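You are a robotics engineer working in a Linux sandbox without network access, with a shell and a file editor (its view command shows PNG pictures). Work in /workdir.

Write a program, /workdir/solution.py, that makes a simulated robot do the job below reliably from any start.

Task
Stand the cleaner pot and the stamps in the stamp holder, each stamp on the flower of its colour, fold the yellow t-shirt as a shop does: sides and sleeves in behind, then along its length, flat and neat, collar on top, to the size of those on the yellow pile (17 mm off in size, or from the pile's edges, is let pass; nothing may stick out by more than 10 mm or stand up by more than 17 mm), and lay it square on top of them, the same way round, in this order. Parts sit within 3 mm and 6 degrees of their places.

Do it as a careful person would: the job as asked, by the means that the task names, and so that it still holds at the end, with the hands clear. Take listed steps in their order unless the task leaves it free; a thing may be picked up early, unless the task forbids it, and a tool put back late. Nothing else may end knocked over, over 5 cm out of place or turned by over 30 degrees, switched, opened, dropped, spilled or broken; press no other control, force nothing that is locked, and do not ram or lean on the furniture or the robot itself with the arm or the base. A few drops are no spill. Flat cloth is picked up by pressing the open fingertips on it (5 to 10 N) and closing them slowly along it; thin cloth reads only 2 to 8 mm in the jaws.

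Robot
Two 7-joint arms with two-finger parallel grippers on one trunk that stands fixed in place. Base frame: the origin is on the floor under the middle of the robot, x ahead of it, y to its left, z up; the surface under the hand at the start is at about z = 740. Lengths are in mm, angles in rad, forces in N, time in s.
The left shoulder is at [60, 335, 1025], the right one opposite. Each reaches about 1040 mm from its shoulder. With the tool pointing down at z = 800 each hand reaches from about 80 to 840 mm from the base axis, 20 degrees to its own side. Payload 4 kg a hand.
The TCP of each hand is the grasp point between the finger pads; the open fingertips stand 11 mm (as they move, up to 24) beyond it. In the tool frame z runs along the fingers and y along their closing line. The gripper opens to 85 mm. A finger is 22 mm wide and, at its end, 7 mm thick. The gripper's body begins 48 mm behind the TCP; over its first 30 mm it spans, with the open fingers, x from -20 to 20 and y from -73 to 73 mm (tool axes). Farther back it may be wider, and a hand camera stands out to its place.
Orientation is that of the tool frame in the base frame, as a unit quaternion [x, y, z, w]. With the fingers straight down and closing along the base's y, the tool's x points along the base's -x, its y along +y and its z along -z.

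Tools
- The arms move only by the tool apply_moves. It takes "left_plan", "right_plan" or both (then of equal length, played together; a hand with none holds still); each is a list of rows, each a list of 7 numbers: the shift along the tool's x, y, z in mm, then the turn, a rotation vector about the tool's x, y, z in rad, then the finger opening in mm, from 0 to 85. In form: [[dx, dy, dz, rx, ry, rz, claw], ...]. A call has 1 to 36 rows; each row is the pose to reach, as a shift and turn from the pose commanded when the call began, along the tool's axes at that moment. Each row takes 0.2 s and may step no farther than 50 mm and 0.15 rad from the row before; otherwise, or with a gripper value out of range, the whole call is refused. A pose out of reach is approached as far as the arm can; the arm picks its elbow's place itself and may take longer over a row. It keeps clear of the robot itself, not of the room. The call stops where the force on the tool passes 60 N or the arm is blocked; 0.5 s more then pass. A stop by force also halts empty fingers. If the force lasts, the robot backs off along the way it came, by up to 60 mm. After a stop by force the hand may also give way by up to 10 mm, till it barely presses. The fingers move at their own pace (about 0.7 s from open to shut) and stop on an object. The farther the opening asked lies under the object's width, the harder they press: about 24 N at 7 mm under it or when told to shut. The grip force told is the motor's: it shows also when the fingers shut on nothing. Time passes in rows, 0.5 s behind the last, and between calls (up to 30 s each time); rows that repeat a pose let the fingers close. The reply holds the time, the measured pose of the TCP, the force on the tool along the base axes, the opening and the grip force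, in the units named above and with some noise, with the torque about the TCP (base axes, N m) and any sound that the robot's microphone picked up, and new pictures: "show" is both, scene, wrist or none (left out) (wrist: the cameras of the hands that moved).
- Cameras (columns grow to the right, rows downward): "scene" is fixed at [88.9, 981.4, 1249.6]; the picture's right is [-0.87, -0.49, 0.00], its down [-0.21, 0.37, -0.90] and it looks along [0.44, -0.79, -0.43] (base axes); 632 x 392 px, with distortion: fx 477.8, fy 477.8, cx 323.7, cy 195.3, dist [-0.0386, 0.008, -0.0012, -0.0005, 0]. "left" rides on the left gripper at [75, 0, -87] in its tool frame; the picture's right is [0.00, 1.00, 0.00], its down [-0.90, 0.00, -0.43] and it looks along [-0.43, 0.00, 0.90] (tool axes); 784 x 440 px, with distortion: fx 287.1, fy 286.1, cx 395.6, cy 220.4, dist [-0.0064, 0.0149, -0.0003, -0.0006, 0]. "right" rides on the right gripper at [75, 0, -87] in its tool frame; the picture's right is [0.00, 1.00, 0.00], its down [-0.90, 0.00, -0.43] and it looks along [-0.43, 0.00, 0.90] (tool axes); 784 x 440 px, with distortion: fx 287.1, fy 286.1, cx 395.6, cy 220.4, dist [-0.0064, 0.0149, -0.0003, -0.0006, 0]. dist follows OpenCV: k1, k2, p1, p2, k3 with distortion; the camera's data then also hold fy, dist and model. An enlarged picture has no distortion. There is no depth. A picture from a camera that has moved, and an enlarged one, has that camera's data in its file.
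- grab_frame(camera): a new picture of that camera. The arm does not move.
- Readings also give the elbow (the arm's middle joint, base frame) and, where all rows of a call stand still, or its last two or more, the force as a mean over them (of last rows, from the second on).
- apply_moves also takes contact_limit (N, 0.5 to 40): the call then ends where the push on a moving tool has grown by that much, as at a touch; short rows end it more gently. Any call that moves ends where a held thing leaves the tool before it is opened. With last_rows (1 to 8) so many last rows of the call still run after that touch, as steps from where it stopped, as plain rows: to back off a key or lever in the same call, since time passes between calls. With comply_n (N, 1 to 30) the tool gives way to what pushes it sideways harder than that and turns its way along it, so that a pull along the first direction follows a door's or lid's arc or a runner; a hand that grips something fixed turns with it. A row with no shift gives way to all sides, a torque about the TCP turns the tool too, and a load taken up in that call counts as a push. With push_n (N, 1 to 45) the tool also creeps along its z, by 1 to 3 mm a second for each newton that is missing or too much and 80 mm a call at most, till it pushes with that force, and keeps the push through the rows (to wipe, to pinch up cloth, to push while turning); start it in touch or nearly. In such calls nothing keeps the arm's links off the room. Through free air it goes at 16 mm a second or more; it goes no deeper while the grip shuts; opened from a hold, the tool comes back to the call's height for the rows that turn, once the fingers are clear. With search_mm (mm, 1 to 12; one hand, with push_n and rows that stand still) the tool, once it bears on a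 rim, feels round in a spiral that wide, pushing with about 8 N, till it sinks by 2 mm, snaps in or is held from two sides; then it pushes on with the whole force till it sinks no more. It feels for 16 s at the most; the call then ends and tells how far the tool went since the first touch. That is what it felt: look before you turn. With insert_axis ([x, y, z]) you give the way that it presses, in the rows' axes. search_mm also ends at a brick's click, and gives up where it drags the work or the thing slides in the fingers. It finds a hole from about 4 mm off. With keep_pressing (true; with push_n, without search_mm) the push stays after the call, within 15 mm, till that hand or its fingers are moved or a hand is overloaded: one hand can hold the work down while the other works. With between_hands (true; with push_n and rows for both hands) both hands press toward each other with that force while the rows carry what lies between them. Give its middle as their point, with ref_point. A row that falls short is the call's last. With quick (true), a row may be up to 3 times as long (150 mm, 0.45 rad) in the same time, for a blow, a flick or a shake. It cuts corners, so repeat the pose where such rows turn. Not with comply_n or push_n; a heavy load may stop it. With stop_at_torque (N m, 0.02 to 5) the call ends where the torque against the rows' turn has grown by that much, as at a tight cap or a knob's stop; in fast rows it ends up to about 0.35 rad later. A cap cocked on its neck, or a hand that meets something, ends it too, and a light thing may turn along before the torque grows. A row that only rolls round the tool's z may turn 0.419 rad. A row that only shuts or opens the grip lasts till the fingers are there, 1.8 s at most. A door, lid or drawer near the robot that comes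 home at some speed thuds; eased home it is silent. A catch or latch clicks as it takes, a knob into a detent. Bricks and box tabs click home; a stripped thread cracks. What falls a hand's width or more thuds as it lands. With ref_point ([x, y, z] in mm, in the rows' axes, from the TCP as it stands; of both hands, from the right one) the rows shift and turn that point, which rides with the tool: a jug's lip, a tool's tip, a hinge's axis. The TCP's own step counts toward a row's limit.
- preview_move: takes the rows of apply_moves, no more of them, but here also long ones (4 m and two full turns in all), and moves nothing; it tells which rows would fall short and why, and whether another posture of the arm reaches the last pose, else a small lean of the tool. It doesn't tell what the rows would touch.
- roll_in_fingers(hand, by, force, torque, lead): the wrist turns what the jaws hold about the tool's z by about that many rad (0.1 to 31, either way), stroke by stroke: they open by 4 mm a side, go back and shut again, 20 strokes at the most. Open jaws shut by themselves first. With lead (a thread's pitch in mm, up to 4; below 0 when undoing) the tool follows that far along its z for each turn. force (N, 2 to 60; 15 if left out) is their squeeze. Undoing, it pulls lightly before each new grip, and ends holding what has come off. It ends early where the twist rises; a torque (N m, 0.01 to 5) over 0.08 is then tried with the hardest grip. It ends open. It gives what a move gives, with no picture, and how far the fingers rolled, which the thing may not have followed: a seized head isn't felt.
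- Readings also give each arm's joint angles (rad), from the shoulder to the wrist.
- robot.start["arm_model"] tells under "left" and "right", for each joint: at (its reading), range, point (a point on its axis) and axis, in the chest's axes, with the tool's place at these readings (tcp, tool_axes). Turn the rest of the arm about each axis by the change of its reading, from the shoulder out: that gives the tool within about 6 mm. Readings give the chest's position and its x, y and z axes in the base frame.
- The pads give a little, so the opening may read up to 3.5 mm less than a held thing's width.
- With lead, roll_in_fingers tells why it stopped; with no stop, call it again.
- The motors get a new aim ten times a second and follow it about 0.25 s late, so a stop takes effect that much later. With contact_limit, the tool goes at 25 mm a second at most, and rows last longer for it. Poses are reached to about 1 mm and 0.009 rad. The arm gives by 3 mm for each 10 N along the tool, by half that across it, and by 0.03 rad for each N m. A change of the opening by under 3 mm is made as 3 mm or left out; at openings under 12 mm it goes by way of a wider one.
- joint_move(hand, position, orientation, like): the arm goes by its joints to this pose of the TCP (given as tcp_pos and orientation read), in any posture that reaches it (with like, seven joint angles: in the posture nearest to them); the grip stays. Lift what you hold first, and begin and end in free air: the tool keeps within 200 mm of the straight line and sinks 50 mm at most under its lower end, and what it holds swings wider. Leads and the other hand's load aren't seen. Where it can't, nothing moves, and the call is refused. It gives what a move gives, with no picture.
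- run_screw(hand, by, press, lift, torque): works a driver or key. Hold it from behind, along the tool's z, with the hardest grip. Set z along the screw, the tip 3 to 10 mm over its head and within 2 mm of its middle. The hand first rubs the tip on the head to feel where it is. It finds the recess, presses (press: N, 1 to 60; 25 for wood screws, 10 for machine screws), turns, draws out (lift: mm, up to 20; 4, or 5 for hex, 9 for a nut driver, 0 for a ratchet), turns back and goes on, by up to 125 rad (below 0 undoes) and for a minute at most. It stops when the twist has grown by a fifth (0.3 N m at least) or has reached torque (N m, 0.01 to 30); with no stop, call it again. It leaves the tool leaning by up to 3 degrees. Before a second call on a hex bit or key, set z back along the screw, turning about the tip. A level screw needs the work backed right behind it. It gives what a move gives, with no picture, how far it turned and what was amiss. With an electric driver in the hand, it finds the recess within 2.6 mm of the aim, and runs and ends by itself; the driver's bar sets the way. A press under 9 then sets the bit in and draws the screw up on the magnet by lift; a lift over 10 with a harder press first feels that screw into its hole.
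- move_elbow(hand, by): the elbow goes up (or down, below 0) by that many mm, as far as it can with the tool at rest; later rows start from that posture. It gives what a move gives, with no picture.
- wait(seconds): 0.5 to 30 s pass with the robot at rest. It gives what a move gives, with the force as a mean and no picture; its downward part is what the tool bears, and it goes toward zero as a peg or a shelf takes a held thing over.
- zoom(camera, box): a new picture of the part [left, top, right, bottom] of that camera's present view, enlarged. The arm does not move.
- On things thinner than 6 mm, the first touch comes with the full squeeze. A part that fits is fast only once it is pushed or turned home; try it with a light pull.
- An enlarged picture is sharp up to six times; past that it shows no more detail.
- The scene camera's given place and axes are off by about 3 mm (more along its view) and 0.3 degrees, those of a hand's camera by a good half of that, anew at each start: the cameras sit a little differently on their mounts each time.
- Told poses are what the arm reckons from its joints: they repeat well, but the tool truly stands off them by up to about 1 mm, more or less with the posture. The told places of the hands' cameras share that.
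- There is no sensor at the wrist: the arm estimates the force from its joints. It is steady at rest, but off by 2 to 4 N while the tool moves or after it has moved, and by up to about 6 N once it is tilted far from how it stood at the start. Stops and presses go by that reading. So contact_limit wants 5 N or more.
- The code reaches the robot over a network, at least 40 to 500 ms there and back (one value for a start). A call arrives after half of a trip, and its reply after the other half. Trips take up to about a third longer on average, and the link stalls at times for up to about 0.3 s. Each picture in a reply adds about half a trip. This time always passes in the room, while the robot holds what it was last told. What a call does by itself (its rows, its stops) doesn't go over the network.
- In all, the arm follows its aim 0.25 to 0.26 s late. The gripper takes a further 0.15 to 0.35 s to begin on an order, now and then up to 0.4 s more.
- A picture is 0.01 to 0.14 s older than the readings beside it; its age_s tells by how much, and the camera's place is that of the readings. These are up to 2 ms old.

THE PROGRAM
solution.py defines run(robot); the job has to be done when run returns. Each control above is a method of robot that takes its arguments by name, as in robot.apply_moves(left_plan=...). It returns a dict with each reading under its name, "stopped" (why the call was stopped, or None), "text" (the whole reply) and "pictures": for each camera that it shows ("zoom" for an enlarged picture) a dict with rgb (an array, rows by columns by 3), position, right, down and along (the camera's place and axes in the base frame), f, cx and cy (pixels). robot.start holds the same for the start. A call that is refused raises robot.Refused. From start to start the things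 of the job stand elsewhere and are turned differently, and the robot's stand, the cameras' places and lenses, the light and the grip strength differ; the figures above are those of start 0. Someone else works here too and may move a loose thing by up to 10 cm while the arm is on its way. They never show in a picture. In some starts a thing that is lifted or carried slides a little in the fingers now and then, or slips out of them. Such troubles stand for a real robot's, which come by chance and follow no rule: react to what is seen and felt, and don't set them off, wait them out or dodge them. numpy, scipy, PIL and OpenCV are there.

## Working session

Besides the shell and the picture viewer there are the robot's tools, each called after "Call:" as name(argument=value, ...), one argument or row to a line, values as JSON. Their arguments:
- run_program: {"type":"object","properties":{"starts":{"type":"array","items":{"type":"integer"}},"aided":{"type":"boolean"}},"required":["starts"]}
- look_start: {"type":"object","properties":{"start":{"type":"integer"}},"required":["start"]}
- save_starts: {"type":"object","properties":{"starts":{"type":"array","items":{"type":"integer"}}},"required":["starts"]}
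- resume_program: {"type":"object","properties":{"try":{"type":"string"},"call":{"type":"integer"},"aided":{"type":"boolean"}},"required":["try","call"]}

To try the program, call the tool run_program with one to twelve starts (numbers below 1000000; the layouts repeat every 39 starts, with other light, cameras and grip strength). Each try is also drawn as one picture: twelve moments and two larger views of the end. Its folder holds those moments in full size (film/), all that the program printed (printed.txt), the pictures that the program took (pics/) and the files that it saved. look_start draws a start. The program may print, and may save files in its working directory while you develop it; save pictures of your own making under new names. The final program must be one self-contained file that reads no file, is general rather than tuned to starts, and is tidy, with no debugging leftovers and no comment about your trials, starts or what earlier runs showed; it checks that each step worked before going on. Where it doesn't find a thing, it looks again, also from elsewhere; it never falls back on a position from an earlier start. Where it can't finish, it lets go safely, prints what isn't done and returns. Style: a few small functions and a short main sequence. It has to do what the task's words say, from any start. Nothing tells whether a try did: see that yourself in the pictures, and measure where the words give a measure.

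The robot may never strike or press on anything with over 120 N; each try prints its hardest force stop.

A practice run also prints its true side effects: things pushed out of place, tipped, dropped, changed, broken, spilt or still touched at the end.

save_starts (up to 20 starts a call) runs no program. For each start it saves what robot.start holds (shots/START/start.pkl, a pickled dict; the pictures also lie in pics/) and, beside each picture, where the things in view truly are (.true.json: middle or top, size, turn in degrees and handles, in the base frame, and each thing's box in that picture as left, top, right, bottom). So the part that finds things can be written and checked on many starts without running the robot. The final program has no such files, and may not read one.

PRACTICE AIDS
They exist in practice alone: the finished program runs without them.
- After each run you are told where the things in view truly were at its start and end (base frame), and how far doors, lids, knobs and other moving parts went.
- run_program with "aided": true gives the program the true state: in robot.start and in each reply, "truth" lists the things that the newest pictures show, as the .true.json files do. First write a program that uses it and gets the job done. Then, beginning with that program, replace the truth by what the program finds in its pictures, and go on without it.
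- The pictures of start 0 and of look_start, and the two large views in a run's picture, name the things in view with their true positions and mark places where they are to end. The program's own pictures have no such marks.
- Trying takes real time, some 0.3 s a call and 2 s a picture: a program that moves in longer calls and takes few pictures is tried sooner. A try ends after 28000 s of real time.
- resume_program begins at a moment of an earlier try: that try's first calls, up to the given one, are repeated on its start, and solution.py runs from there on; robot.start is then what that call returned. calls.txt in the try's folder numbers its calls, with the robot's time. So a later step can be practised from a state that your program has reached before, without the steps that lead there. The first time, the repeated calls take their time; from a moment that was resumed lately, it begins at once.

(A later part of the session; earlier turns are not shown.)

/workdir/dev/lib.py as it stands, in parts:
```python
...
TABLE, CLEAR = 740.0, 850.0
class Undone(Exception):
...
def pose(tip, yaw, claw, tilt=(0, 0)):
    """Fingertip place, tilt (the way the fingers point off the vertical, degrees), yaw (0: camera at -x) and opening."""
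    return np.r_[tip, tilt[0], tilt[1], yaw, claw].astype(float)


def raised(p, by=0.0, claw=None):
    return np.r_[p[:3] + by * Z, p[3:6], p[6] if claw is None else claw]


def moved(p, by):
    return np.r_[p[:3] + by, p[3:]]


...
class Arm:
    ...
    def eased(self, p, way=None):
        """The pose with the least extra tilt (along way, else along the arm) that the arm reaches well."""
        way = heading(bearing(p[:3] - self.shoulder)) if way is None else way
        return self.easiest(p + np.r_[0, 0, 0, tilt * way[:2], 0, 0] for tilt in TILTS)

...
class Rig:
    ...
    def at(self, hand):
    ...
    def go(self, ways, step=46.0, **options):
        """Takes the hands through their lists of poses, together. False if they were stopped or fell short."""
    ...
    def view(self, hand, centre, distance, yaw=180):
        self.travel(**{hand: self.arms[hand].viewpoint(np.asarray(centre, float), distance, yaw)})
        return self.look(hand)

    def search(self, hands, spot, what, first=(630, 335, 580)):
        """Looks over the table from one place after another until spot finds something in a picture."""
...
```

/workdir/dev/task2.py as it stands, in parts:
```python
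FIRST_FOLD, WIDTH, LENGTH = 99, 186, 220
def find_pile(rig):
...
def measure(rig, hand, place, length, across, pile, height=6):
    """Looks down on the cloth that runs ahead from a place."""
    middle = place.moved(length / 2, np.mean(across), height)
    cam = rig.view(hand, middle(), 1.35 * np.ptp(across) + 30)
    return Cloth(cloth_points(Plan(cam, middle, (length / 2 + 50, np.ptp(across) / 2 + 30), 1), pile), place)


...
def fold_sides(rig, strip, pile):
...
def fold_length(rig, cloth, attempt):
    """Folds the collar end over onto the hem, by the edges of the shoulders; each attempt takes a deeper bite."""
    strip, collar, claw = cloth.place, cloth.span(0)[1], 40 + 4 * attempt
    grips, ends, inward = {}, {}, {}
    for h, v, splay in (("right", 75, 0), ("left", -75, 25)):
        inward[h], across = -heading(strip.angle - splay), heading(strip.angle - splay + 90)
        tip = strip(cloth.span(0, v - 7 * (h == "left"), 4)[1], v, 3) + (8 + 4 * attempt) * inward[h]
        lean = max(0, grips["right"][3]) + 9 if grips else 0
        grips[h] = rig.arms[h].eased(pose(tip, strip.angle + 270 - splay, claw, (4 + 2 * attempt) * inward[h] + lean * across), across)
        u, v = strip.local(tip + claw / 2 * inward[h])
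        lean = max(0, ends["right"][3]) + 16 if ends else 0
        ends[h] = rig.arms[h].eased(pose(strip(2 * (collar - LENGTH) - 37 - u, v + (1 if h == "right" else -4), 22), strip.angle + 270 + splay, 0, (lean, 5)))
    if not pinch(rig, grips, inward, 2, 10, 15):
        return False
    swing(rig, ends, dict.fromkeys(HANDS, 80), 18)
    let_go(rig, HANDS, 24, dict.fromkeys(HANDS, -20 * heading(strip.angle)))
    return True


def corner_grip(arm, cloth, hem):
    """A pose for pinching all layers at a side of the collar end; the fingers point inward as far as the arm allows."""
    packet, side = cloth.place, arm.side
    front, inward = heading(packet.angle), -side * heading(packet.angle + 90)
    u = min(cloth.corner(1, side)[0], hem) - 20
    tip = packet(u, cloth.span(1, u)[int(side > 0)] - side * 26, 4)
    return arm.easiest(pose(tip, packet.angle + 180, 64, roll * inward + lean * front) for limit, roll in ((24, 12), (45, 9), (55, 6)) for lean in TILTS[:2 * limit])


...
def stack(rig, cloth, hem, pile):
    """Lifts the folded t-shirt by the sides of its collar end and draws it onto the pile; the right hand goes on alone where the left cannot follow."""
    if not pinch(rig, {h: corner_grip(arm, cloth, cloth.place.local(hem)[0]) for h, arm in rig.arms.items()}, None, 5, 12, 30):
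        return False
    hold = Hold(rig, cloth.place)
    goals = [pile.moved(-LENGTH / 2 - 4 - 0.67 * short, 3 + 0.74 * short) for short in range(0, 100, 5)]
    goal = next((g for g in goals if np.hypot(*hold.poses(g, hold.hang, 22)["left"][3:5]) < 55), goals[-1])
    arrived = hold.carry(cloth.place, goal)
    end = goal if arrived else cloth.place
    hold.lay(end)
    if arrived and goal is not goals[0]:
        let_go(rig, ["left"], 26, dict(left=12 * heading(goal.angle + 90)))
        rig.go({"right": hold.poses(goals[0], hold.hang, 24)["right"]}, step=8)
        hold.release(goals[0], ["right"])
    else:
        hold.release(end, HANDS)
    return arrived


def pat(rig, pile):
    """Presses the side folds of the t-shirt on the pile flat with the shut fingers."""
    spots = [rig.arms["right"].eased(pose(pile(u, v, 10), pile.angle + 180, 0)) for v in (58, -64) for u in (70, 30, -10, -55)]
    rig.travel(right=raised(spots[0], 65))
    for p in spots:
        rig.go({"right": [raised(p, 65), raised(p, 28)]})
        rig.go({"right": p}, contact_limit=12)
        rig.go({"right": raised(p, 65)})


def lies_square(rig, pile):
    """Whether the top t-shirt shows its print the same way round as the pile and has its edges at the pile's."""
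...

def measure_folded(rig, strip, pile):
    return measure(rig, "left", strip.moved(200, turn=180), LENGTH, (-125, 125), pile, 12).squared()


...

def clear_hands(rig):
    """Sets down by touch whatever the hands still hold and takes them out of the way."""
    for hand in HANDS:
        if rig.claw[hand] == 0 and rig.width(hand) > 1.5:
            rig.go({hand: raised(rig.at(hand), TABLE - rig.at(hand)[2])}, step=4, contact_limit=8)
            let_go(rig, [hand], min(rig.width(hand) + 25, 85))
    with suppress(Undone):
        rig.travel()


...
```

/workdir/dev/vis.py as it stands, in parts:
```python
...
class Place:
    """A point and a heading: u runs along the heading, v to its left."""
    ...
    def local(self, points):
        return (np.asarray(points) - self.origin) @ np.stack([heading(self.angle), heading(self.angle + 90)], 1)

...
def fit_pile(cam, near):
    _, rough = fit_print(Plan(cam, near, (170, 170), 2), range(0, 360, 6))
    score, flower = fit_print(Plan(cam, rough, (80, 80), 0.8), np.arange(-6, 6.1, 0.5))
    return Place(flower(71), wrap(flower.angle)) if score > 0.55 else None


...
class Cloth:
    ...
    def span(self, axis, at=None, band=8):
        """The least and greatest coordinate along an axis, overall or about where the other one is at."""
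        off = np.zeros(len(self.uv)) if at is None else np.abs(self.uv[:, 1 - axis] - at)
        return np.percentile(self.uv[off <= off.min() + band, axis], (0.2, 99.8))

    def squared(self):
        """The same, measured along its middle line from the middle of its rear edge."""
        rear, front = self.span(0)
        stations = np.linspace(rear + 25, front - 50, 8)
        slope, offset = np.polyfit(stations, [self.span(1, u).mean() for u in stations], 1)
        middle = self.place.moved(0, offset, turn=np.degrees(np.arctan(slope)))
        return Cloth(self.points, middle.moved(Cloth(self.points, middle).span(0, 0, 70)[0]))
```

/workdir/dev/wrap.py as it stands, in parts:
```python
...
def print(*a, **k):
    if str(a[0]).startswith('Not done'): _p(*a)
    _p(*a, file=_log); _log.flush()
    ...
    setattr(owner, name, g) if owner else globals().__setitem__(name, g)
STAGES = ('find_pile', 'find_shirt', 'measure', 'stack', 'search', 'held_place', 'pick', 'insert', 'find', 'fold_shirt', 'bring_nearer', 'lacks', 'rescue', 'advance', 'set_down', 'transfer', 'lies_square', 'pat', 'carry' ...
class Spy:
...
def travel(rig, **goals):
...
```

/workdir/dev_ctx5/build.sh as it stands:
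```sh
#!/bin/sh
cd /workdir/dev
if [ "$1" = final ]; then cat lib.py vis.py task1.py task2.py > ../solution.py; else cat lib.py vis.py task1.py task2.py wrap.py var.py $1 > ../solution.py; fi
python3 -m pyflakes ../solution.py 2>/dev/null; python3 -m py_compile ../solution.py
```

View /workdir/viz/s.png

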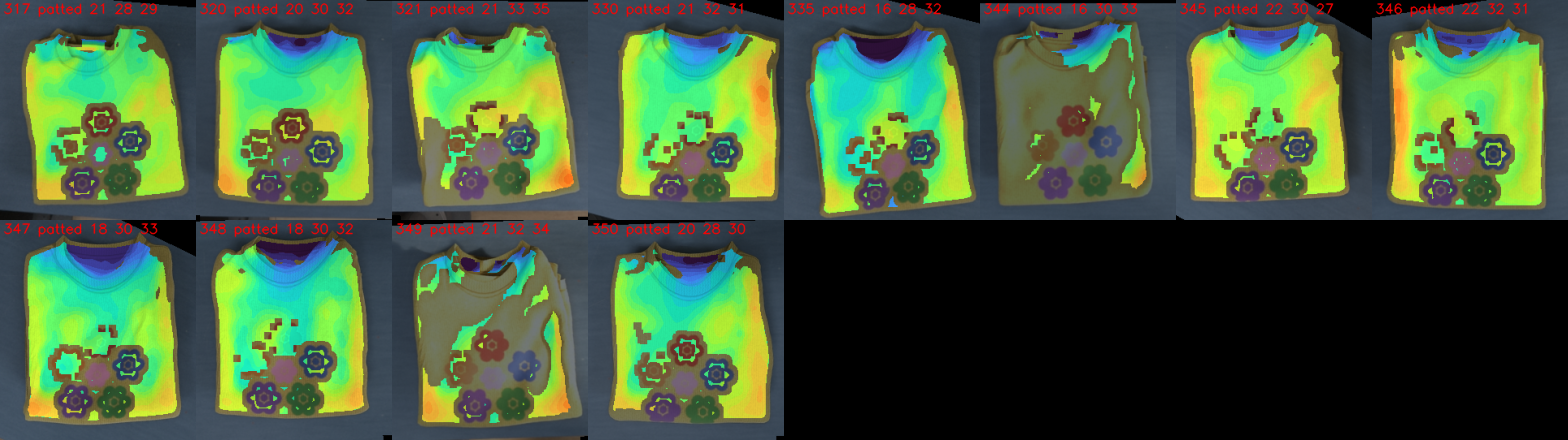

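```bash
cd /workdir && python3 - <<'E'
p='dev/task2.py'; s=open(p).read()
s=s.replace('''for h, v, splay in (("right", 75, 0), ("left", -75, 25)):''','''for h, v, splay, pull in (("right", 75, 0, (31, -1)), ("left", -75, 25, (39, 4))):''')
s=s.replace('''        u, v = strip.local(tip + claw / 2 * inward[h])
''','''        u, v = strip.local(tip + claw / 2 * inward[h]) + np.multiply(pull, (1, -1))
''')
s=s.replace('''strip(2 * (collar - LENGTH) - 37 - u, v + (1 if h == "right" else -4), 22)''','''strip(2 * (collar - LENGTH) - u, v, 22)''')
s=s.replace('''for v in (58, -64) for u in (70, 30, -10, -55)]''','''for v in (61, -65) for u in (70, 32, -6, -44, -80)]''')
s=s.replace('''corner_grip(arm, cloth, cloth.place.local(hem)[0])''','''corner_grip(arm, cloth, hem)''')
old=s[s.index('def measure_folded'):s.index('def clear_hands')]
new='''def measure_folded(rig, place, pile):
    return measure(rig, "left", place, LENGTH, (-125, 125), pile, 12).squared()


def fold_in_half(rig, cloth, pile):
    """Gives the folded t-shirt and how far its hem lies from the fold."""
    for attempt in range(4):
        if fold_length(rig, cloth, attempt) and (packet := measure_folded(rig, cloth.place.moved(190, turn=180), pile)).span(0)[1] < LENGTH + 40:
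            return packet, packet.place.local(cloth.place())[0]
        cloth = measure(rig, "right", cloth.place, 450, (-125, 125), pile).squared()
    raise Undone("the t-shirt cannot be folded along its length")


def fold_shirt(rig, holder, pile):
    edge = rig.search(["right"], spot_edge, "table's edge", (540, 400, 540))
    strip = Place((max(480, edge + 122), min(holder(0, -92)[1] - 52, max(pile()[1] + 585, 190)), TABLE), -90)
    return fold_in_half(rig, fold_sides(rig, strip, pile), pile)


def slide_nearer(rig, packet, pile):
    """Slides the folded t-shirt toward the pile, under the open fingertips, till both hands can take it without leaning far."""
    x, y, _ = packet.place()
    by = y - max(pile()[1] + 190, 500 - 1.2 * x)
    if by < 40:
        return packet
    goal, p = packet.place.moved(-by), rig.arms["right"].eased(pose(packet.place(40, 0, 8), packet.place.angle + 180, 85))
    rig.travel(right=raised(p, 20))
    rig.go({"right": [p] * 9 + [moved(p, goal() - packet.place())]}, step=14, push_n=7)
    rig.go({"right": raised(rig.at("right"), 60)})
    return measure_folded(rig, goal, pile)


def lay_on_pile(rig, packet, hem, pile):
    packet = slide_nearer(rig, packet, pile)
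    for _ in range(4):
        pile = fit_pile(rig.view("right", pile(), 360), pile) or find_pile(rig)
        if stack(rig, packet, hem, pile):
            pat(rig, pile)
            if not lies_square(rig, pile):
                raise Undone("the t-shirt does not lie square on the pile")
            return
        packet = measure_folded(rig, packet.place, pile)
    raise Undone("the t-shirt cannot be lifted onto the pile")


'''
s=s.replace(old,new)
open(p,'w').write(s)
E
sed -i "s/'fold_side', 'lay_on_pile')/'fold_side', 'lay_on_pile', 'slide_nearer')/" dev/wrap.py
sh dev/build.sh; cat dev/mock.py | head -70
```

```text
"""Kinematic dry run (vision replaced by truth, no physics): exceptions, strain, hand spacing. mock.py N.. ; env PILE=dx,dy,angle"""
import sys,os,json,inspect,collections
sys.path.insert(0,'/workdir/dev'); os.chdir('/tmp')
exec(''.join(open(f'/workdir/dev/{f}.py').read() for f in ('lib','vis','task1','task2')))
from common import load
np.set_printoptions(precision=0,suppress=True,linewidth=200)
PILES={1:(558,-306,-18),3:(495,-541,23),6:(512,-522,14),10:(475,-477,-8),11:(499,-545,-22),14:(534,-474,7),16:(489,-556,15),12:(612,-565,22),27:(571,-552,-18),4:(575,-456),8:(415,-313),9:(455,-300),17:(519,-502,-8),18:(591,-323,15),21:(519,-497,-13),26:(427,-479,-9),32:(471,-427),34:(479,-421,-9),0:(490,-423),2:(499,-511),5:(414,-280,5),7:(490,-391,19),13:(629,-352,-13),15:(530,-450),23:(656,-569,15),24:(636,-485,-25),31:(501,-329),37:(564,-310),38:(479,-368)}
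if os.path.exists('/workdir/dev/piles.json'): PILES.update({int(k):v for k,v in json.load(open('/workdir/dev/piles.json')).items()})
class Mock:
    class Refused(Exception): pass
    def __init__(s,n):
        s.start,s.T=load(n); s.lay=json.load(open('/workdir/dev/layouts.json'))[str(n)]; s.n=n
        s.r=dict(s.start,stopped=None,text=''); s.arms={h:Arm(s.start,h) for h in HANDS}; s.worst=collections.defaultdict(float); s.w=6; s.close={}
    def set(s,h,p,R):
        s.r[h+'_tcp_pos']=list(p); s.r[h+'_orientation']=list(R.as_quat()); s.r[h+'_joint angles']=[0]*7
    def apply_moves(s,**k):
        where='/'.join(f.function for f in inspect.stack(0)[::-1][3:-1] if f.function not in('go','follow','run','fold_shirt','fill_holder','stand_in_holder','<genexpr>')); body={}
        for h in HANDS:
            rows=np.array(k.get(h+'_plan',[[0]*6+[s.r[h+'_width']]]*len(k.get('left_plan') or k['right_plan']))); assert len(rows)<=36
            d=np.diff(np.vstack([np.zeros(7),rows]),axis=0); assert np.linalg.norm(d[:,:3],axis=1).max()<=50.01,d
            R=Rotation.from_quat(s.r[h+'_orientation']); p=np.array(s.r[h+'_tcp_pos']); arm=s.arms[h]; body[h]=[]
            for r in rows:
                Q=R*Rotation.from_rotvec(r[3:6]); z=Q.apply(Z); c=p+R.apply(r[:3]); tilt=heading(bearing(z))*np.degrees(np.arccos(min(1,-z[2])))
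                x=(Rotation.from_rotvec(np.radians([-tilt[1],tilt[0],0]))*Q).apply([-1,0,0]); P_=pose(c+24*z,bearing(x),0,tilt); P_[5]=arm.middle_yaw(P_)+wrap(P_[5]-arm.middle_yaw(P_))
                if h+'_plan' in k:
                    for key,v in (('strain',arm.strain(P_)-12),('roll',abs(wrap(P_[5]-arm.middle_yaw(P_)))-150),('tilt',np.hypot(*tilt[:2])-55)): s.worst[where,h,key]=max(s.worst[where,h,key],v)
                body[h].append(c+Q.apply([(0,0,10),(0,30,-60),(0,-30,-60),(60,0,-95),(0,0,-120),(0,0,-180),(0,0,-240),(0,0,-309)]))
            if h+'_plan' in k: s.set(h,p+R.apply(rows[-1,:3]),R*Rotation.from_rotvec(rows[-1,3:6])); s.r[h+'_width']=max(s.w,rows[-1,6])
        if 'left_plan' in k: s.worst[where,'','wx']=max(s.worst[where,'','wx'],max(172-b[-1][0] if b[-1][1]<-100 else 0 for b in body['left']))
        rad=np.array([12,25,25,35,42,45,48,60])
        gap=min((np.linalg.norm(a[:,None]-b[None],axis=2)-rad[:,None]-rad[None]).min() for a,b in zip(*body.values()))
        s.worst[where,'','near']=max(s.worst[where,'','near'],25-gap)
        s.r['time']+=.5+.2*len(rows); return dict(s.r)
    def joint_move(s,hand,position,orientation,like): s.set(hand,position,Rotation.from_quat(orientation)); return dict(s.r)
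def rect(place,poly):
    U,V=np.meshgrid(np.arange(-20,470.,1.5),np.arange(-130,270.,1.5),indexing='ij')
    m=cv2.fillPoly(np.zeros(U.shape,np.uint8),[((np.array(poly)+(20,130))/1.5)[:,::-1].astype(np.int32)],1)>0
    return Cloth(place(U[m],V[m]),place)
def main(n):
    global spot_edge,spot_holder,fit_outline,read_labels,spot_shared_patch,spot_pile,fit_pile,fit_shirt,measure,lies_square
    lies_square=lambda *a:True
    M=Mock(n); xs,ys=M.lay[:2]; H=Place((xs+45,ys+400,740)); at={}
    pl=[float(v) for v in os.environ['PILE'].split(',')] if 'PILE' in os.environ else None
    pile=Place((xs+pl[0],ys+pl[1],775),pl[2]) if pl else Place((*PILES.get(n,(xs-80,ys-380))[:2],775),(*PILES.get(n,(0,0)),0)[2])
    Rig.look=lambda *a,**k:dict(along=-Z); spot_holder=lambda c:H; spot_edge=lambda c:xs+45-314; fit_outline=lambda c,s,p,*a,**k:(1,p)
    read_labels=lambda c,p:(1-abs(p.angle),['purple','pink','orange','red','blue','green'],p); spot_shared_patch=lambda *a:Place((xs-190,ys-250,740) if xs<650 else (xs-130,ys+200,740))
    def spot(t,c,h):
        M.w=t.width; k=next((v for k,v in M.T.items() if k.startswith('cleaner' if t.is_pot else t.name)),None) or dict(centre=[xs+200,ys-300] if t.is_pot else [xs-150,ys+400],yaw=-90)
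        at[t.name]=Place((*k['centre'][:2],740),k['yaw']+90); return at[t.name]
    done=set(); global insert; i0=insert
    def insert(rig,t,h): r=i0(rig,t,h); done.add(t.name); return r
    Thing.stands_at=lambda t,c,p:t.name in done
    Thing.spot=spot; Thing.fit=lambda t,c,near,rough=False:Place(near.origin,at[t.name].angle) if rough else near
    def pile_(c): M.w=6; return pile
    spot_pile=pile_; fit_pile=lambda c,r:pile; fit_shirt=lambda c,r=None:Place((xs,ys,740),9)
    def measure(rig,hand,place,length,across,pile,height=6):
        rig.view(hand,place(length/2,np.mean(across),height),1.35*np.ptp(across)+30)
        if length<300: return rect(place,[(0,-92),(0,92),(215,92),(215,70),(224,53),(215,0),(224,-53),(215,-70),(215,-92)])
        if across[1]<200: return rect(place,[(5,-95),(5,88),(425,88),(430,70),(440,50),(430,0),(440,-55),(415,-95)])
        return rect(place,[(5,-100),(4,155),(264,155),(252,194),(346,242),(412,130),(455,45),(440,-8),(455,-60),(425,-92)])
    global pinch
    p0=pinch
    def pinch(rig,g,*a,**k):
        if os.environ.get('V'): print('  ',{h:(p[:6],rig.arms[h].wrist(p)) for h,p in g.items()})
        return p0(rig,g,*a,**k)
    run(M); pinch=p0; insert=i0; print(n,(xs,ys),pile.origin[:2],'t',round(M.r['time']),{'.'.join(k):round(v) for k,v in M.worst.items() if v>0})
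for n in map(int,sys.argv[1:]): main(n)
```

```bash
cd /workdir && for n in 5 9 18 23 37 13 24 1; do (V=1 python3 dev/mock.py $n 2>&1 | tail -3 | grep -v Done | sed 's/array//g; s/  */ /g' | cut -c1-260) & done; wait; python3 -c "
print([l+39*9 for l in (5,8,9,18,23,37,13,24,1,31,27,12)])"
```

```text
 {'left': (([410., 99., 744., 12., -0., 270.]), ([ 341., 99., 1070.])), 'right': (([543., 98., 744., -12., 0., 270.]), ([ 612., 98., 1070.]))}
5 (526, 51) [ 414. -280.] t 330 {'fold_in_half/fold_length/swing/play..near': 7, 'fold_in_half/fold_length/let_go/play..near': 1, 'lay_on_pile/stack/carry/play.left.roll': 7}
 {'left': (([410., 99., 744., 12., -0., 270.]), ([ 341., 99., 1070.])), 'right': (([543., 98., 744., -12., 0., 270.]), ([ 612., 98., 1070.]))}
9 (569, 41) [ 455. -300.] t 335 {'fold_in_half/fold_length/swing/play..near': 6, 'fold_in_half/fold_length/let_go/play..near': 2, 'fold_in_half/measure_folded/measure/view/travel/play..near': 1, 'lay_on_pile/stack/carry/play.left.roll': 7}
 {'left': (([410., 99., 744., 12., -0., 270.]), ([ 341., 99., 1070.])), 'right': (([543., 98., 744., -12., 0., 270.]), ([ 612., 98., 1070.]))}
1 (626, 51) [ 558. -306.] t 355 {'fold_in_half/fold_length/swing/play..near': 5, 'fold_in_half/fold_length/let_go/play..near': 1, 'fold_in_half/measure_folded/measure/view/travel/play..near': 0, 'lay_on_pile/stack/carry/play.left.roll': 7}
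 {'left': (([459., 50., 744., 12., -0., 270.]), ([ 390., 50., 1070.])), 'right': (([592., 50., 744., -12., 0., 270.]), ([ 661., 50., 1070.]))}
37 (676, 51) [ 564. -310.] t 357 {'fold_sides/turn_over/pinch/pinch/travel/play..near': 6, 'fold_in_half/fold_length/swing/play..near': 5, 'fold_in_half/fold_length/let_go/play..near': 0, 'lay_on_pile/stack/pinch/pinch/play.right.strain': 0, 'lay_on_pile/stack
 {'left': (([459., 40., 744., 12., -0., 270.]), ([ 390., 40., 1070.])), 'right': (([592., 40., 744., -12., 0., 270.]), ([ 661., 40., 1070.]))}
18 (676, 1) [ 591. -323.] t 353 {'fold_in_half/fold_length/swing/play..near': 4, 'lay_on_pile/stack/carry/play.left.roll': 7}
 {'left': (([410., 99., 744., 12., -0., 270.]), ([ 341., 99., 1070.])), 'right': (([543., 98., 744., -12., 0., 270.]), ([ 612., 98., 1070.]))}
13 (626, 1) [ 629. -352.] t 357 {'lay_on_pile/stack/carry/play.left.roll': 7}
 {'left': (([459., 40., 744., 12., -0., 270.]), ([ 390., 40., 1070.])), 'right': (([592., 40., 744., -12., 0., 270.]), ([ 661., 40., 1070.]))}
24 (676, -99) [ 636. -485.] t 361 {'lay_on_pile/stack/carry/play.left.roll': 6}
 {'left': (([509., -20., 744., 12., -0., 270.]), ([ 440., -20., 1070.])), 'right': (([642., -20., 744., -12., 5., 270.]), ([ 711., -49., 1068.]))}
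23 (726, -149) [ 656. -569.] t 359 {'lay_on_pile/stack/pinch/pinch/play.right.strain': 2, 'lay_on_pile/stack/carry/play.left.roll': 6, 'lay_on_pile/stack/carry/play.left.tilt': 9, 'lay_on_pile/stack/lay/play.left.tilt': 9, 'lay_on_pile/pat/travel/play.left.str
[356, 359, 360, 369, 374, 388, 364, 375, 352, 382, 378, 363]
```

Call:
run_program(
  starts=[356,359,360,369,374,388,364,375,352,382,378,363],
  aided=true,
)

```text
start 356: the program ran to its end; ended at 459 s after 242 calls; force stops 0; side effects: none; picture: runs/025_start356/film.png
truly, at the start (base frame, mm): red fabric stamp middle [333.0, 562.0, 764.0], turned -87.0 degrees; blue fabric stamp middle [400.0, 339.0, 764.0], turned -100.0 degrees; green fabric stamp middle [307.0, 460.0, 764.0], turned -136.0 degrees; purple fabric stamp middle [502.0, 587.0, 764.0], turned -67.0 degrees; pink fabric stamp middle [317.0, 256.0, 764.0], turned -105.0 degrees; orange fabric stamp middle [371.0, 403.0, 764.0], turned -89.0 degrees; cleaner pot middle [621.0, -222.0, 769.0], turned -86.0 degrees; yellow t-shirt middle [526.0, 51.0, 742.0], its own corners (two of the hem, then the upper outer ends) [[271.0, 179.0, 742.0], [323.0, -150.0, 742.0], [679.0, -180.0, 743.0], [600.0, 318.0, 743.0]], the middle of its top edge [726.0, 83.0, 742.0], 100% lying open; stamp holder middle [571.0, 450.0, 751.0], turned -90.0 degrees; leaflet middle [824.0, 478.0, 873.0], turned -98.0 degrees; folded yellow t-shirt middle [414.0, -280.0, 771.0], turned -85.0 degrees; folded yellow t-shirt middle [416.0, -285.0, 750.0], turned -88.0 degrees
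truly, at the end (base frame, mm): red fabric stamp middle [506.0, 509.0, 777.0], turned -90.0 degrees; blue fabric stamp middle [506.0, 451.0, 777.0], turned -90.0 degrees; green fabric stamp middle [506.0, 393.0, 777.0], turned -90.0 degrees; purple fabric stamp middle [571.0, 509.0, 777.0], turned -90.0 degrees; pink fabric stamp middle [572.0, 451.0, 777.0], turned -90.0 degrees; orange fabric stamp middle [571.0, 393.0, 777.0], turned -90.0 degrees; cleaner pot middle [633.0, 451.0, 782.0], turned -41.0 degrees; yellow t-shirt middle [403.0, -289.0, 792.0], its own corners (two of the hem, then the upper outer ends) [[492.0, -240.0, 788.0], [493.0, -318.0, 791.0], [412.0, -262.0, 786.0], [444.0, -325.0, 795.0]], the middle of its top edge [513.0, -278.0, 783.0], 29% lying open; stamp holder middle [571.0, 450.0, 751.0], turned -90.0 degrees; folded yellow t-shirt middle [414.0, -280.0, 771.0], turned -85.0 degrees; folded yellow t-shirt middle [416.0, -285.0, 750.0], turned -88.0 degrees

start 359: the program ran to its end; ended at 26 s after 9 calls; force stops 0; side effects: none; picture: runs/025_start359/film.png
truly, at the start (base frame, mm): red fabric stamp middle [445.0, 577.0, 764.0], turned -95.0 degrees; blue fabric stamp middle [391.0, 245.0, 764.0], turned -133.0 degrees; green fabric stamp middle [346.0, 413.0, 764.0], turned -51.0 degrees; purple fabric stamp middle [433.0, 495.0, 764.0], turned -89.0 degrees; pink fabric stamp middle [393.0, 314.0, 764.0], turned -69.0 degrees; orange fabric stamp middle [326.0, 301.0, 764.0], turned -8.0 degrees; cleaner pot middle [791.0, -247.0, 769.0], turned -76.0 degrees; yellow t-shirt middle [526.0, 1.0, 742.0], its own corners (two of the hem, then the upper outer ends) [[271.0, 129.0, 742.0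], [323.0, -200.0, 742.0], [679.0, -230.0, 743.0], [600.0, 268.0, 743.0]], the middle of its top edge [726.0, 33.0, 742.0], 100% lying open; stamp holder middle [571.0, 400.0, 751.0], turned -90.0 degrees; leaflet middle [839.0, 390.0, 873.0], turned -89.0 degrees; folded yellow t-shirt middle [415.0, -313.0, 771.0], turned -89.0 degrees; folded yellow t-shirt middle [414.0, -322.0, 750.0], turned -92.0 degrees
truly, at the end (base frame, mm): red fabric stamp middle [445.0, 577.0, 764.0], turned -95.0 degrees; blue fabric stamp middle [391.0, 245.0, 764.0], turned -133.0 degrees; green fabric stamp middle [346.0, 413.0, 764.0], turned -51.0 degrees; purple fabric stamp middle [433.0, 495.0, 764.0], turned -89.0 degrees; pink fabric stamp middle [393.0, 314.0, 764.0], turned -69.0 degrees; orange fabric stamp middle [326.0, 301.0, 764.0], turned -8.0 degrees; cleaner pot middle [791.0, -247.0, 769.0], turned -76.0 degrees; yellow t-shirt middle [526.0, 1.0, 742.0], its own corners (two of the hem, then the upper outer ends) [[271.0, 129.0, 742.0], [323.0, -200.0, 742.0], [679.0, -230.0, 743.0], [600.0, 268.0, 743.0]], the middle of its top edge [726.0, 33.0, 742.0], 100% lying open; stamp holder middle [571.0, 400.0, 751.0], turned -90.0 degrees; folded yellow t-shirt middle [415.0, -313.0, 771.0], turned -89.0 degrees; folded yellow t-shirt middle [414.0, -322.0, 750.0], turned -92.0 degrees
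Not done: fill the stamp holder, fold the t-shirt, lay it on the pile (the flowers in the stamp holder cannot be made out)

start 360: the program ran to its end; ended at 584 s after 304 calls; force stops 0; side effects: none; picture: runs/025_start360/film.png
truly, at the start (base frame, mm): red fabric stamp middle [433.0, 594.0, 764.0], turned -115.0 degrees; blue fabric stamp middle [475.0, 264.0, 764.0], turned -114.0 degrees; green fabric stamp middle [403.0, 470.0, 764.0], turned -24.0 degrees; purple fabric stamp middle [491.0, 566.0, 764.0], turned -96.0 degrees; pink fabric stamp middle [384.0, 315.0, 764.0], turned -96.0 degrees; orange fabric stamp middle [414.0, 384.0, 764.0], turned -4.0 degrees; cleaner pot middle [656.0, -252.0, 769.0], turned 79.0 degrees; yellow t-shirt middle [569.0, 41.0, 742.0], its own corners (two of the hem, then the upper outer ends) [[314.0, 168.0, 742.0], [367.0, -160.0, 742.0], [723.0, -190.0, 743.0], [642.0, 308.0, 743.0]], the middle of its top edge [769.0, 73.0, 742.0], 100% lying open; stamp holder middle [621.0, 450.0, 751.0], turned -90.0 degrees; leaflet middle [879.0, 422.0, 873.0], turned -80.0 degrees; folded yellow t-shirt middle [455.0, -300.0, 771.0], turned -90.0 degrees; folded yellow t-shirt middle [454.0, -309.0, 750.0], turned -92.0 degrees
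truly, at the end (base frame, mm): red fabric stamp middle [557.0, 508.0, 777.0], turned -90.0 degrees; blue fabric stamp middle [555.0, 450.0, 777.0], turned -90.0 degrees; green fabric stamp middle [555.0, 393.0, 777.0], turned -90.0 degrees; purple fabric stamp middle [622.0, 508.0, 777.0], turned -90.0 degrees; pink fabric stamp middle [622.0, 451.0, 777.0], turned -90.0 degrees; orange fabric stamp middle [622.0, 393.0, 777.0], turned -90.0 degrees; cleaner pot middle [685.0, 449.0, 782.0], turned 124.0 degrees; yellow t-shirt middle [449.0, -302.0, 792.0], its own corners (two of the hem, then the upper outer ends) [[534.0, -273.0, 789.0], [542.0, -343.0, 793.0], [459.0, -270.0, 790.0], [494.0, -344.0, 797.0]], the middle of its top edge [561.0, -300.0, 783.0], 29% lying open; stamp holder middle [621.0, 450.0, 751.0], turned -90.0 degrees; folded yellow t-shirt middle [455.0, -300.0, 771.0], turned -90.0 degrees; folded yellow t-shirt middle [454.0, -309.0, 750.0], turned -92.0 degrees

start 369: the program ran to its end; ended at 514 s after 285 calls; force stops 0; side effects: none; picture: runs/025_start369/film.png
truly, at the start (base frame, mm): red fabric stamp middle [503.0, 541.0, 764.0], turned -95.0 degrees; blue fabric stamp middle [629.0, 238.0, 764.0], turned 128.0 degrees; green fabric stamp middle [539.0, 335.0, 764.0], turned -84.0 degrees; purple fabric stamp middle [582.0, 519.0, 764.0], turned -68.0 degrees; pink fabric stamp middle [475.0, 227.0, 764.0], turned -52.0 degrees; orange fabric stamp middle [524.0, 400.0, 764.0], turned 150.0 degrees; cleaner pot middle [912.0, -284.0, 769.0], turned 169.0 degrees; yellow t-shirt middle [676.0, 1.0, 742.0], its own corners (two of the hem, then the upper outer ends) [[421.0, 129.0, 742.0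], [473.0, -200.0, 742.0], [829.0, -231.0, 743.0], [750.0, 268.0, 743.0]], the middle of its top edge [876.0, 33.0, 742.0], 100% lying open; stamp holder middle [721.0, 400.0, 751.0], turned -90.0 degrees; folded yellow t-shirt middle [591.0, -323.0, 771.0], turned -75.0 degrees
truly, at the end (base frame, mm): red fabric stamp middle [656.0, 459.0, 777.0], turned -90.0 degrees; blue fabric stamp middle [656.0, 399.0, 777.0], turned 91.0 degrees; green fabric stamp middle [655.0, 343.0, 777.0], turned -90.0 degrees; purple fabric stamp middle [722.0, 458.0, 777.0], turned -90.0 degrees; pink fabric stamp middle [722.0, 400.0, 777.0], turned -90.0 degrees; orange fabric stamp middle [722.0, 342.0, 777.0], turned 90.0 degrees; cleaner pot middle [783.0, 400.0, 782.0], turned -65.0 degrees; yellow t-shirt middle [583.0, -324.0, 792.0], its own corners (two of the hem, then the upper outer ends) [[654.0, -266.0, 790.0], [685.0, -347.0, 790.0], [592.0, -284.0, 789.0], [638.0, -354.0, 795.0]], the middle of its top edge [695.0, -294.0, 783.0], 30% lying open; folded yellow t-shirt middle [591.0, -323.0, 771.0], turned -75.0 degrees; folded yellow t-shirt middle [593.0, -326.0, 750.0], turned -78.0 degrees; stamp holder middle [721.0, 400.0, 751.0], turned -90.0 degrees

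start 374: the program ran to its end; ended at 643 s after 292 calls; force stops 0; side effects: none; picture: runs/025_start374/film.png
truly, at the start (base frame, mm): red fabric stamp middle [536.0, 365.0, 764.0], turned -83.0 degrees; blue fabric stamp middle [565.0, 86.0, 764.0], turned -121.0 degrees; green fabric stamp middle [600.0, 184.0, 764.0], turned -78.0 degrees; purple fabric stamp middle [540.0, 253.0, 764.0], turned -110.0 degrees; pink fabric stamp middle [502.0, 136.0, 764.0], turned -56.0 degrees; orange fabric stamp middle [621.0, 302.0, 764.0], turned -112.0 degrees; cleaner pot middle [769.0, -400.0, 769.0], turned -130.0 degrees; yellow t-shirt middle [726.0, -149.0, 742.0], its own corners (two of the hem, then the upper outer ends) [[471.0, -21.0, 742.0], [523.0, -350.0, 742.0], [879.0, -381.0, 743.0], [800.0, 118.0, 743.0]], the middle of its top edge [926.0, -118.0, 742.0], 100% lying open; stamp holder middle [771.0, 250.0, 751.0], turned -90.0 degrees; folded yellow t-shirt middle [656.0, -569.0, 771.0], turned -75.0 degrees
truly, at the end (base frame, mm): red fabric stamp middle [706.0, 308.0, 777.0], turned -90.0 degrees; blue fabric stamp middle [706.0, 250.0, 777.0], turned -90.0 degrees; green fabric stamp middle [706.0, 192.0, 777.0], turned -90.0 degrees; purple fabric stamp middle [771.0, 309.0, 777.0], turned -90.0 degrees; pink fabric stamp middle [772.0, 250.0, 777.0], turned -90.0 degrees; orange fabric stamp middle [771.0, 192.0, 777.0], turned -90.0 degrees; cleaner pot middle [833.0, 250.0, 782.0], turned -66.0 degrees; yellow t-shirt middle [596.0, -57.0, 752.0], its own corners (two of the hem, then the upper outer ends) [[517.0, 41.0, 749.0], [644.0, 29.0, 749.0], [548.0, -44.0, 748.0], [635.0, -16.0, 751.0]],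 the middle of its top edge [607.0, 48.0, 742.0], 28% lying open; folded yellow t-shirt middle [656.0, -569.0, 771.0], turned -75.0 degrees; folded yellow t-shirt middle [658.0, -571.0, 750.0], turned -77.0 degrees
Not done: lay it on the pile (the t-shirt cannot be lifted onto the pile)

start 388: the program ran to its end; ended at 681 s after 328 calls; force stops 0; side effects: none; picture: runs/025_start388/film.png
truly, at the start (base frame, mm): red fabric stamp middle [567.0, 612.0, 764.0], turned -59.0 degrees; blue fabric stamp middle [664.0, 323.0, 764.0], turned 13.0 degrees; green fabric stamp middle [566.0, 370.0, 764.0], turned -42.0 degrees; purple fabric stamp middle [579.0, 530.0, 764.0], turned -88.0 degrees; pink fabric stamp middle [511.0, 304.0, 764.0], turned -92.0 degrees; orange fabric stamp middle [478.0, 408.0, 764.0], turned -127.0 degrees; cleaner pot middle [828.0, -214.0, 769.0], turned 90.0 degrees; yellow t-shirt middle [676.0, 51.0, 742.0], its own corners (two of the hem, then the upper outer ends) [[421.0, 179.0, 742.0], [473.0, -150.0, 742.0], [829.0, -181.0, 743.0], [750.0, 318.0, 743.0]], the middle of its top edge [876.0, 83.0, 742.0], 100% lying open; folded yellow t-shirt middle [564.0, -310.0, 771.0], turned -92.0 degrees; stamp holder middle [721.0, 450.0, 751.0], turned -90.0 degrees; folded yellow t-shirt middle [563.0, -321.0, 750.0], turned -95.0 degrees
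truly, at the end (base frame, mm): red fabric stamp middle [655.0, 508.0, 777.0], turned -90.0 degrees; blue fabric stamp middle [655.0, 451.0, 777.0], turned 90.0 degrees; green fabric stamp middle [655.0, 392.0, 777.0], turned -90.0 degrees; purple fabric stamp middle [720.0, 508.0, 777.0], turned -90.0 degrees; pink fabric stamp middle [721.0, 450.0, 777.0], turned -90.0 degrees; orange fabric stamp middle [722.0, 392.0, 777.0], turned -90.0 degrees; cleaner pot middle [782.0, 451.0, 782.0], turned 138.0 degrees; yellow t-shirt middle [560.0, -304.0, 792.0], its own corners (two of the hem, then the upper outer ends) [[638.0, -280.0, 789.0], [645.0, -361.0, 789.0], [564.0, -257.0, 791.0], [614.0, -341.0, 793.0]], the middle of its top edge [683.0, -301.0, 781.0], 29% lying open; folded yellow t-shirt middle [564.0, -310.0, 771.0], turned -93.0 degrees; folded yellow t-shirt middle [563.0, -321.0, 750.0], turned -95.0 degrees; stamp holder middle [720.0, 450.0, 751.0], turned -90.0 degrees

start 364: the program ran to its end; ended at 558 s after 259 calls; force stops 0; side effects: none; picture: runs/025_start364/film.png
truly, at the start (base frame, mm): red fabric stamp middle [514.0, 565.0, 764.0], turned 35.0 degrees; blue fabric stamp middle [439.0, 225.0, 764.0], turned -91.0 degrees; green fabric stamp middle [397.0, 399.0, 764.0], turned 159.0 degrees; purple fabric stamp middle [423.0, 475.0, 764.0], turned -53.0 degrees; pink fabric stamp middle [421.0, 320.0, 764.0], turned -67.0 degrees; orange fabric stamp middle [504.0, 429.0, 764.0], turned -95.0 degrees; cleaner pot middle [876.0, -381.0, 769.0], turned 89.0 degrees; yellow t-shirt middle [626.0, 1.0, 742.0], its own corners (two of the hem, then the upper outer ends) [[371.0, 129.0, 742.0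], [423.0, -200.0, 742.0], [779.0, -231.0, 743.0], [700.0, 268.0, 743.0]], the middle of its top edge [826.0, 33.0, 742.0], 100% lying open; stamp holder middle [671.0, 400.0, 751.0], turned -90.0 degrees; leaflet middle [911.0, 333.0, 873.0], turned -90.0 degrees
truly, at the end (base frame, mm): red fabric stamp middle [604.0, 457.0, 777.0], turned 90.0 degrees; blue fabric stamp middle [604.0, 400.0, 777.0], turned -90.0 degrees; green fabric stamp middle [605.0, 342.0, 777.0], turned 90.0 degrees; purple fabric stamp middle [671.0, 458.0, 777.0], turned -90.0 degrees; pink fabric stamp middle [671.0, 400.0, 777.0], turned -90.0 degrees; orange fabric stamp middle [670.0, 342.0, 777.0], turned -90.0 degrees; cleaner pot middle [732.0, 400.0, 782.0], turned -136.0 degrees; yellow t-shirt middle [629.0, -350.0, 791.0], its own corners (two of the hem, then the upper outer ends) [[715.0, -337.0, 789.0], [698.0, -420.0, 790.0], [658.0, -320.0, 790.0], [670.0, -403.0, 796.0]], the middle of its top edge [747.0, -373.0, 776.0], 30% lying open; folded yellow t-shirt middle [629.0, -352.0, 771.0], turned -103.0 degrees; folded yellow t-shirt middle [625.0, -362.0, 750.0], turned -106.0 degrees; stamp holder middle [670.0, 400.0, 751.0], turned -90.0 degrees

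start 375: the program ran to its end; ended at 536 s after 295 calls; force stops 0; side effects: none; picture: runs/025_start375/film.png
truly, at the start (base frame, mm): red fabric stamp middle [520.0, 453.0, 764.0], turned -102.0 degrees; blue fabric stamp middle [600.0, 159.0, 764.0], turned -142.0 degrees; green fabric stamp middle [507.0, 298.0, 764.0], turned -67.0 degrees; purple fabric stamp middle [648.0, 447.0, 764.0], turned -105.0 degrees; pink fabric stamp middle [464.0, 161.0, 764.0], turned -42.0 degrees; orange fabric stamp middle [579.0, 279.0, 764.0], turned -162.0 degrees; cleaner pot middle [929.0, -316.0, 769.0], turned 118.0 degrees; yellow t-shirt middle [676.0, -99.0, 742.0], its own corners (two of the hem, then the upper outer ends) [[421.0, 29.0, 742.0], [473.0, -300.0, 742.0], [829.0, -331.0, 743.0], [750.0, 168.0, 743.0]], the middle of its top edge [876.0, -67.0, 742.0], 100% lying open; stamp holder middle [721.0, 300.0, 751.0], turned -90.0 degrees
truly, at the end (base frame, mm): red fabric stamp middle [656.0, 358.0, 777.0], turned -90.0 degrees; blue fabric stamp middle [656.0, 300.0, 777.0], turned -90.0 degrees; green fabric stamp middle [656.0, 242.0, 777.0], turned -91.0 degrees; purple fabric stamp middle [722.0, 358.0, 777.0], turned -90.0 degrees; pink fabric stamp middle [721.0, 301.0, 777.0], turned -90.0 degrees; orange fabric stamp middle [722.0, 243.0, 777.0], turned -90.0 degrees; cleaner pot middle [783.0, 299.0, 782.0], turned -126.0 degrees; yellow t-shirt middle [631.0, -480.0, 792.0], its own corners (two of the hem, then the upper outer ends) [[737.0, -482.0, 788.0], [690.0, -572.0, 790.0], [625.0, -453.0, 786.0], [661.0, -531.0, 793.0]], the middle of its top edge [736.0, -537.0, 783.0], 30% lying open; folded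 yellow t-shirt middle [637.0, -485.0, 771.0], turned -115.0 degrees; folded yellow t-shirt middle [630.0, -487.0, 750.0], turned -118.0 degrees

start 352: the program ran to its end; ended at 450 s after 259 calls; force stops 0; side effects: none; picture: runs/025_start352/film.png
truly, at the start (base frame, mm): red fabric stamp middle [552.0, 621.0, 764.0], turned -97.0 degrees; blue fabric stamp middle [535.0, 309.0, 764.0], turned -13.0 degrees; green fabric stamp middle [416.0, 479.0, 764.0], turned 108.0 degrees; purple fabric stamp middle [510.0, 553.0, 764.0], turned 53.0 degrees; pink fabric stamp middle [425.0, 325.0, 764.0], turned -80.0 degrees; orange fabric stamp middle [439.0, 386.0, 764.0], turned -85.0 degrees; cleaner pot middle [807.0, -294.0, 769.0], turned 95.0 degrees; yellow t-shirt middle [626.0, 51.0, 742.0], its own corners (two of the hem, then the upper outer ends) [[371.0, 179.0, 742.0], [423.0, -150.0, 742.0], [779.0, -181.0, 743.0], [700.0, 318.0, 743.0]], the middle of its top edge [826.0, 83.0, 742.0], 100% lying open; stamp holder middle [671.0, 450.0, 751.0], turned -90.0 degrees
truly, at the end (base frame, mm): red fabric stamp middle [606.0, 509.0, 777.0], turned -90.0 degrees; blue fabric stamp middle [606.0, 450.0, 777.0], turned -90.0 degrees; green fabric stamp middle [605.0, 393.0, 777.0], turned 90.0 degrees; purple fabric stamp middle [672.0, 509.0, 777.0], turned 90.0 degrees; pink fabric stamp middle [672.0, 451.0, 777.0], turned -90.0 degrees; orange fabric stamp middle [672.0, 392.0, 777.0], turned -90.0 degrees; cleaner pot middle [735.0, 450.0, 782.0], turned 150.0 degrees; yellow t-shirt middle [560.0, -294.0, 791.0], its own corners (two of the hem, then the upper outer ends) [[640.0, -283.0, 787.0], [624.0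, -386.0, 789.0], [585.0, -259.0, 790.0], [609.0, -348.0, 793.0]], the middle of its top edge [679.0, -327.0, 776.0], 31% lying open; folded yellow t-shirt middle [558.0, -306.0, 771.0], turned -108.0 degrees; stamp holder middle [671.0, 450.0, 751.0], turned -90.0 degrees; folded yellow t-shirt middle [553.0, -312.0, 750.0], turned -111.0 degrees

start 382: the program ran to its end; ended at 656 s after 295 calls; force stops 0; side effects: none; picture: runs/025_start382/film.png
truly, at the start (base frame, mm): red fabric stamp middle [515.0, 540.0, 764.0], turned -99.0 degrees; blue fabric stamp middle [511.0, 215.0, 764.0], turned -176.0 degrees; green fabric stamp middle [380.0, 421.0, 764.0], turned -57.0 degrees; purple fabric stamp middle [459.0, 473.0, 764.0], turned -98.0 degrees; pink fabric stamp middle [423.0, 241.0, 764.0], turned -39.0 degrees; orange fabric stamp middle [470.0, 375.0, 764.0], turned -89.0 degrees; cleaner pot middle [741.0, -305.0, 769.0], turned 173.0 degrees; yellow t-shirt middle [576.0, 1.0, 742.0], its own corners (two of the hem, then the upper outer ends) [[321.0, 129.0, 742.0], [373.0, -200.0, 742.0], [729.0, -230.0, 743.0], [650.0, 268.0, 743.0]], the middle of its top edge [776.0, 33.0, 742.0], 100% lying open; stamp holder middle [621.0, 400.0, 751.0], turned -90.0 degrees; folded yellow t-shirt middle [501.0, -329.0, 771.0], turned -75.0 degrees; folded yellow t-shirt middle [504.0, -331.0, 750.0], turned -78.0 degrees; leaflet middle [902.0, 429.0, 873.0], turned -99.0 degrees
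truly, at the end (base frame, mm): red fabric stamp middle [553.0, 458.0, 777.0], turned -90.0 degrees; blue fabric stamp middle [553.0, 400.0, 777.0], turned -90.0 degrees; green fabric stamp middle [553.0, 343.0, 777.0], turned -90.0 degrees; purple fabric stamp middle [619.0, 459.0, 777.0], turned -89.0 degrees; pink fabric stamp middle [619.0, 401.0, 777.0], turned -90.0 degrees; orange fabric stamp middle [619.0, 343.0, 777.0], turned -90.0 degrees; cleaner pot middle [680.0, 401.0, 782.0], turned -121.0 degrees; yellow t-shirt middle [497.0, 19.0, 746.0], its own corners (two of the hem, then the upper outer ends) [[404.0, 249.0, 744.0], [613.0, 217.0, 742.0], [700.0, -84.0, 743.0], [483.0, -90.0, 767.0]], the middle of its top edge [455.0, -176.0, 742.0], 77% lying open; folded yellow t-shirt middle [501.0, -329.0, 771.0], turned -75.0 degrees; folded yellow t-shirt middle [504.0, -331.0, 750.0], turned -78.0 degrees; stamp holder middle [618.0, 400.0, 751.0], turned -90.0 degrees
Not done: fold the t-shirt, lay it on the pile (the t-shirt's sides are not folded neatly)

start 378: the program ran to its end; ended at 26 s after 9 calls; force stops 0; side effects: none; picture: runs/025_start378/film.png
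truly, at the start (base frame, mm): red fabric stamp middle [409.0, 368.0, 764.0], turned -95.0 degrees; blue fabric stamp middle [593.0, 109.0, 764.0], turned -2.0 degrees; green fabric stamp middle [410.0, 286.0, 764.0], turned 148.0 degrees; purple fabric stamp middle [593.0, 399.0, 764.0], turned -85.0 degrees; pink fabric stamp middle [398.0, 152.0, 764.0], turned -22.0 degrees; orange fabric stamp middle [533.0, 261.0, 764.0], turned -65.0 degrees; cleaner pot middle [865.0, -454.0, 769.0], turned 108.0 degrees; yellow t-shirt middle [626.0, -149.0, 742.0], its own corners (two of the hem, then the upper outer ends) [[371.0, -21.0, 742.0], [423.0, -350.0, 742.0], [779.0, -380.0, 743.0], [700.0, 118.0, 743.0]], the middle of its top edge [826.0, -117.0, 742.0], 100% lying open; stamp holder middle [671.0, 250.0, 751.0], turned -90.0 degrees; folded yellow t-shirt middle [571.0, -552.0, 771.0], turned -108.0 degrees; folded yellow t-shirt middle [567.0, -559.0, 750.0], turned -111.0 degrees
truly, at the end (base frame, mm): red fabric stamp middle [409.0, 368.0, 764.0], turned -95.0 degrees; blue fabric stamp middle [593.0, 109.0, 764.0], turned -2.0 degrees; green fabric stamp middle [410.0, 286.0, 764.0], turned 148.0 degrees; purple fabric stamp middle [593.0, 399.0, 764.0], turned -85.0 degrees; pink fabric stamp middle [398.0, 152.0, 764.0], turned -22.0 degrees; orange fabric stamp middle [533.0, 261.0, 764.0], turned -65.0 degrees; cleaner pot middle [865.0, -454.0, 769.0], turned 108.0 degrees; yellow t-shirt middle [626.0, -149.0, 742.0], its own corners (two of the hem, then the upper outer ends) [[371.0, -21.0, 742.0], [423.0, -350.0, 742.0], [779.0, -380.0, 743.0], [700.0, 118.0, 743.0]], the middle of its top edge [826.0, -117.0, 742.0], 100% lying open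; folded yellow t-shirt middle [571.0, -552.0, 771.0], turned -108.0 degrees; folded yellow t-shirt middle [567.0, -559.0, 750.0], turned -111.0 degrees
Not done: fill the stamp holder, fold the t-shirt, lay it on the pile (the flowers in the stamp holder cannot be made out)

start 363: the program ran to its end; ended at 522 s after 261 calls; force stops 0; side effects: none; picture: runs/025_start363/film.png
truly, at the start (base frame, mm): red fabric stamp middle [464.0, 371.0, 764.0], turned -66.0 degrees; blue fabric stamp middle [610.0, 96.0, 764.0], turned -108.0 degrees; green fabric stamp middle [456.0, 277.0, 764.0], turned 168.0 degrees; purple fabric stamp middle [537.0, 344.0, 764.0], turned -127.0 degrees; pink fabric stamp middle [545.0, 129.0, 764.0], turned 82.0 degrees; orange fabric stamp middle [472.0, 121.0, 764.0], turned -124.0 degrees; cleaner pot middle [908.0, -477.0, 769.0], turned -176.0 degrees; yellow t-shirt middle [676.0, -149.0, 742.0], its own corners (two of the hem, then the upper outer ends) [[421.0, -21.0, 742.0], [473.0, -350.0, 742.0], [829.0, -380.0, 743.0], [750.0, 118.0, 743.0]], the middle of its top edge [876.0, -117.0, 742.0], 100% lying open; stamp holder middle [721.0, 250.0, 751.0], turned -90.0 degrees; folded yellow t-shirt middle [612.0, -565.0, 771.0], turned -68.0 degrees
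truly, at the end (base frame, mm): red fabric stamp middle [655.0, 308.0, 777.0], turned -90.0 degrees; blue fabric stamp middle [655.0, 251.0, 777.0], turned -90.0 degrees; green fabric stamp middle [655.0, 193.0, 777.0], turned 90.0 degrees; purple fabric stamp middle [722.0, 308.0, 777.0], turned -90.0 degrees; pink fabric stamp middle [721.0, 251.0, 777.0], turned 90.0 degrees; orange fabric stamp middle [721.0, 191.0, 777.0], turned -90.0 degrees; cleaner pot middle [782.0, 251.0, 782.0], turned -103.0 degrees; yellow t-shirt middle [606.0, -573.0, 792.0], its own corners (two of the hem, then the upper outer ends) [[675.0, -513.0, 789.0], [708.0, -587.0, 790.0], [602.0, -533.0, 790.0], [663.0, -602.0, 795.0]], the middle of its top edge [714.0, -535.0, 783.0], 29% lying open; folded yellow t-shirt middle [613.0, -565.0, 771.0], turned -68.0 degrees; folded yellow t-shirt middle [615.0, -572.0, 750.0], turned -71.0 degrees
```

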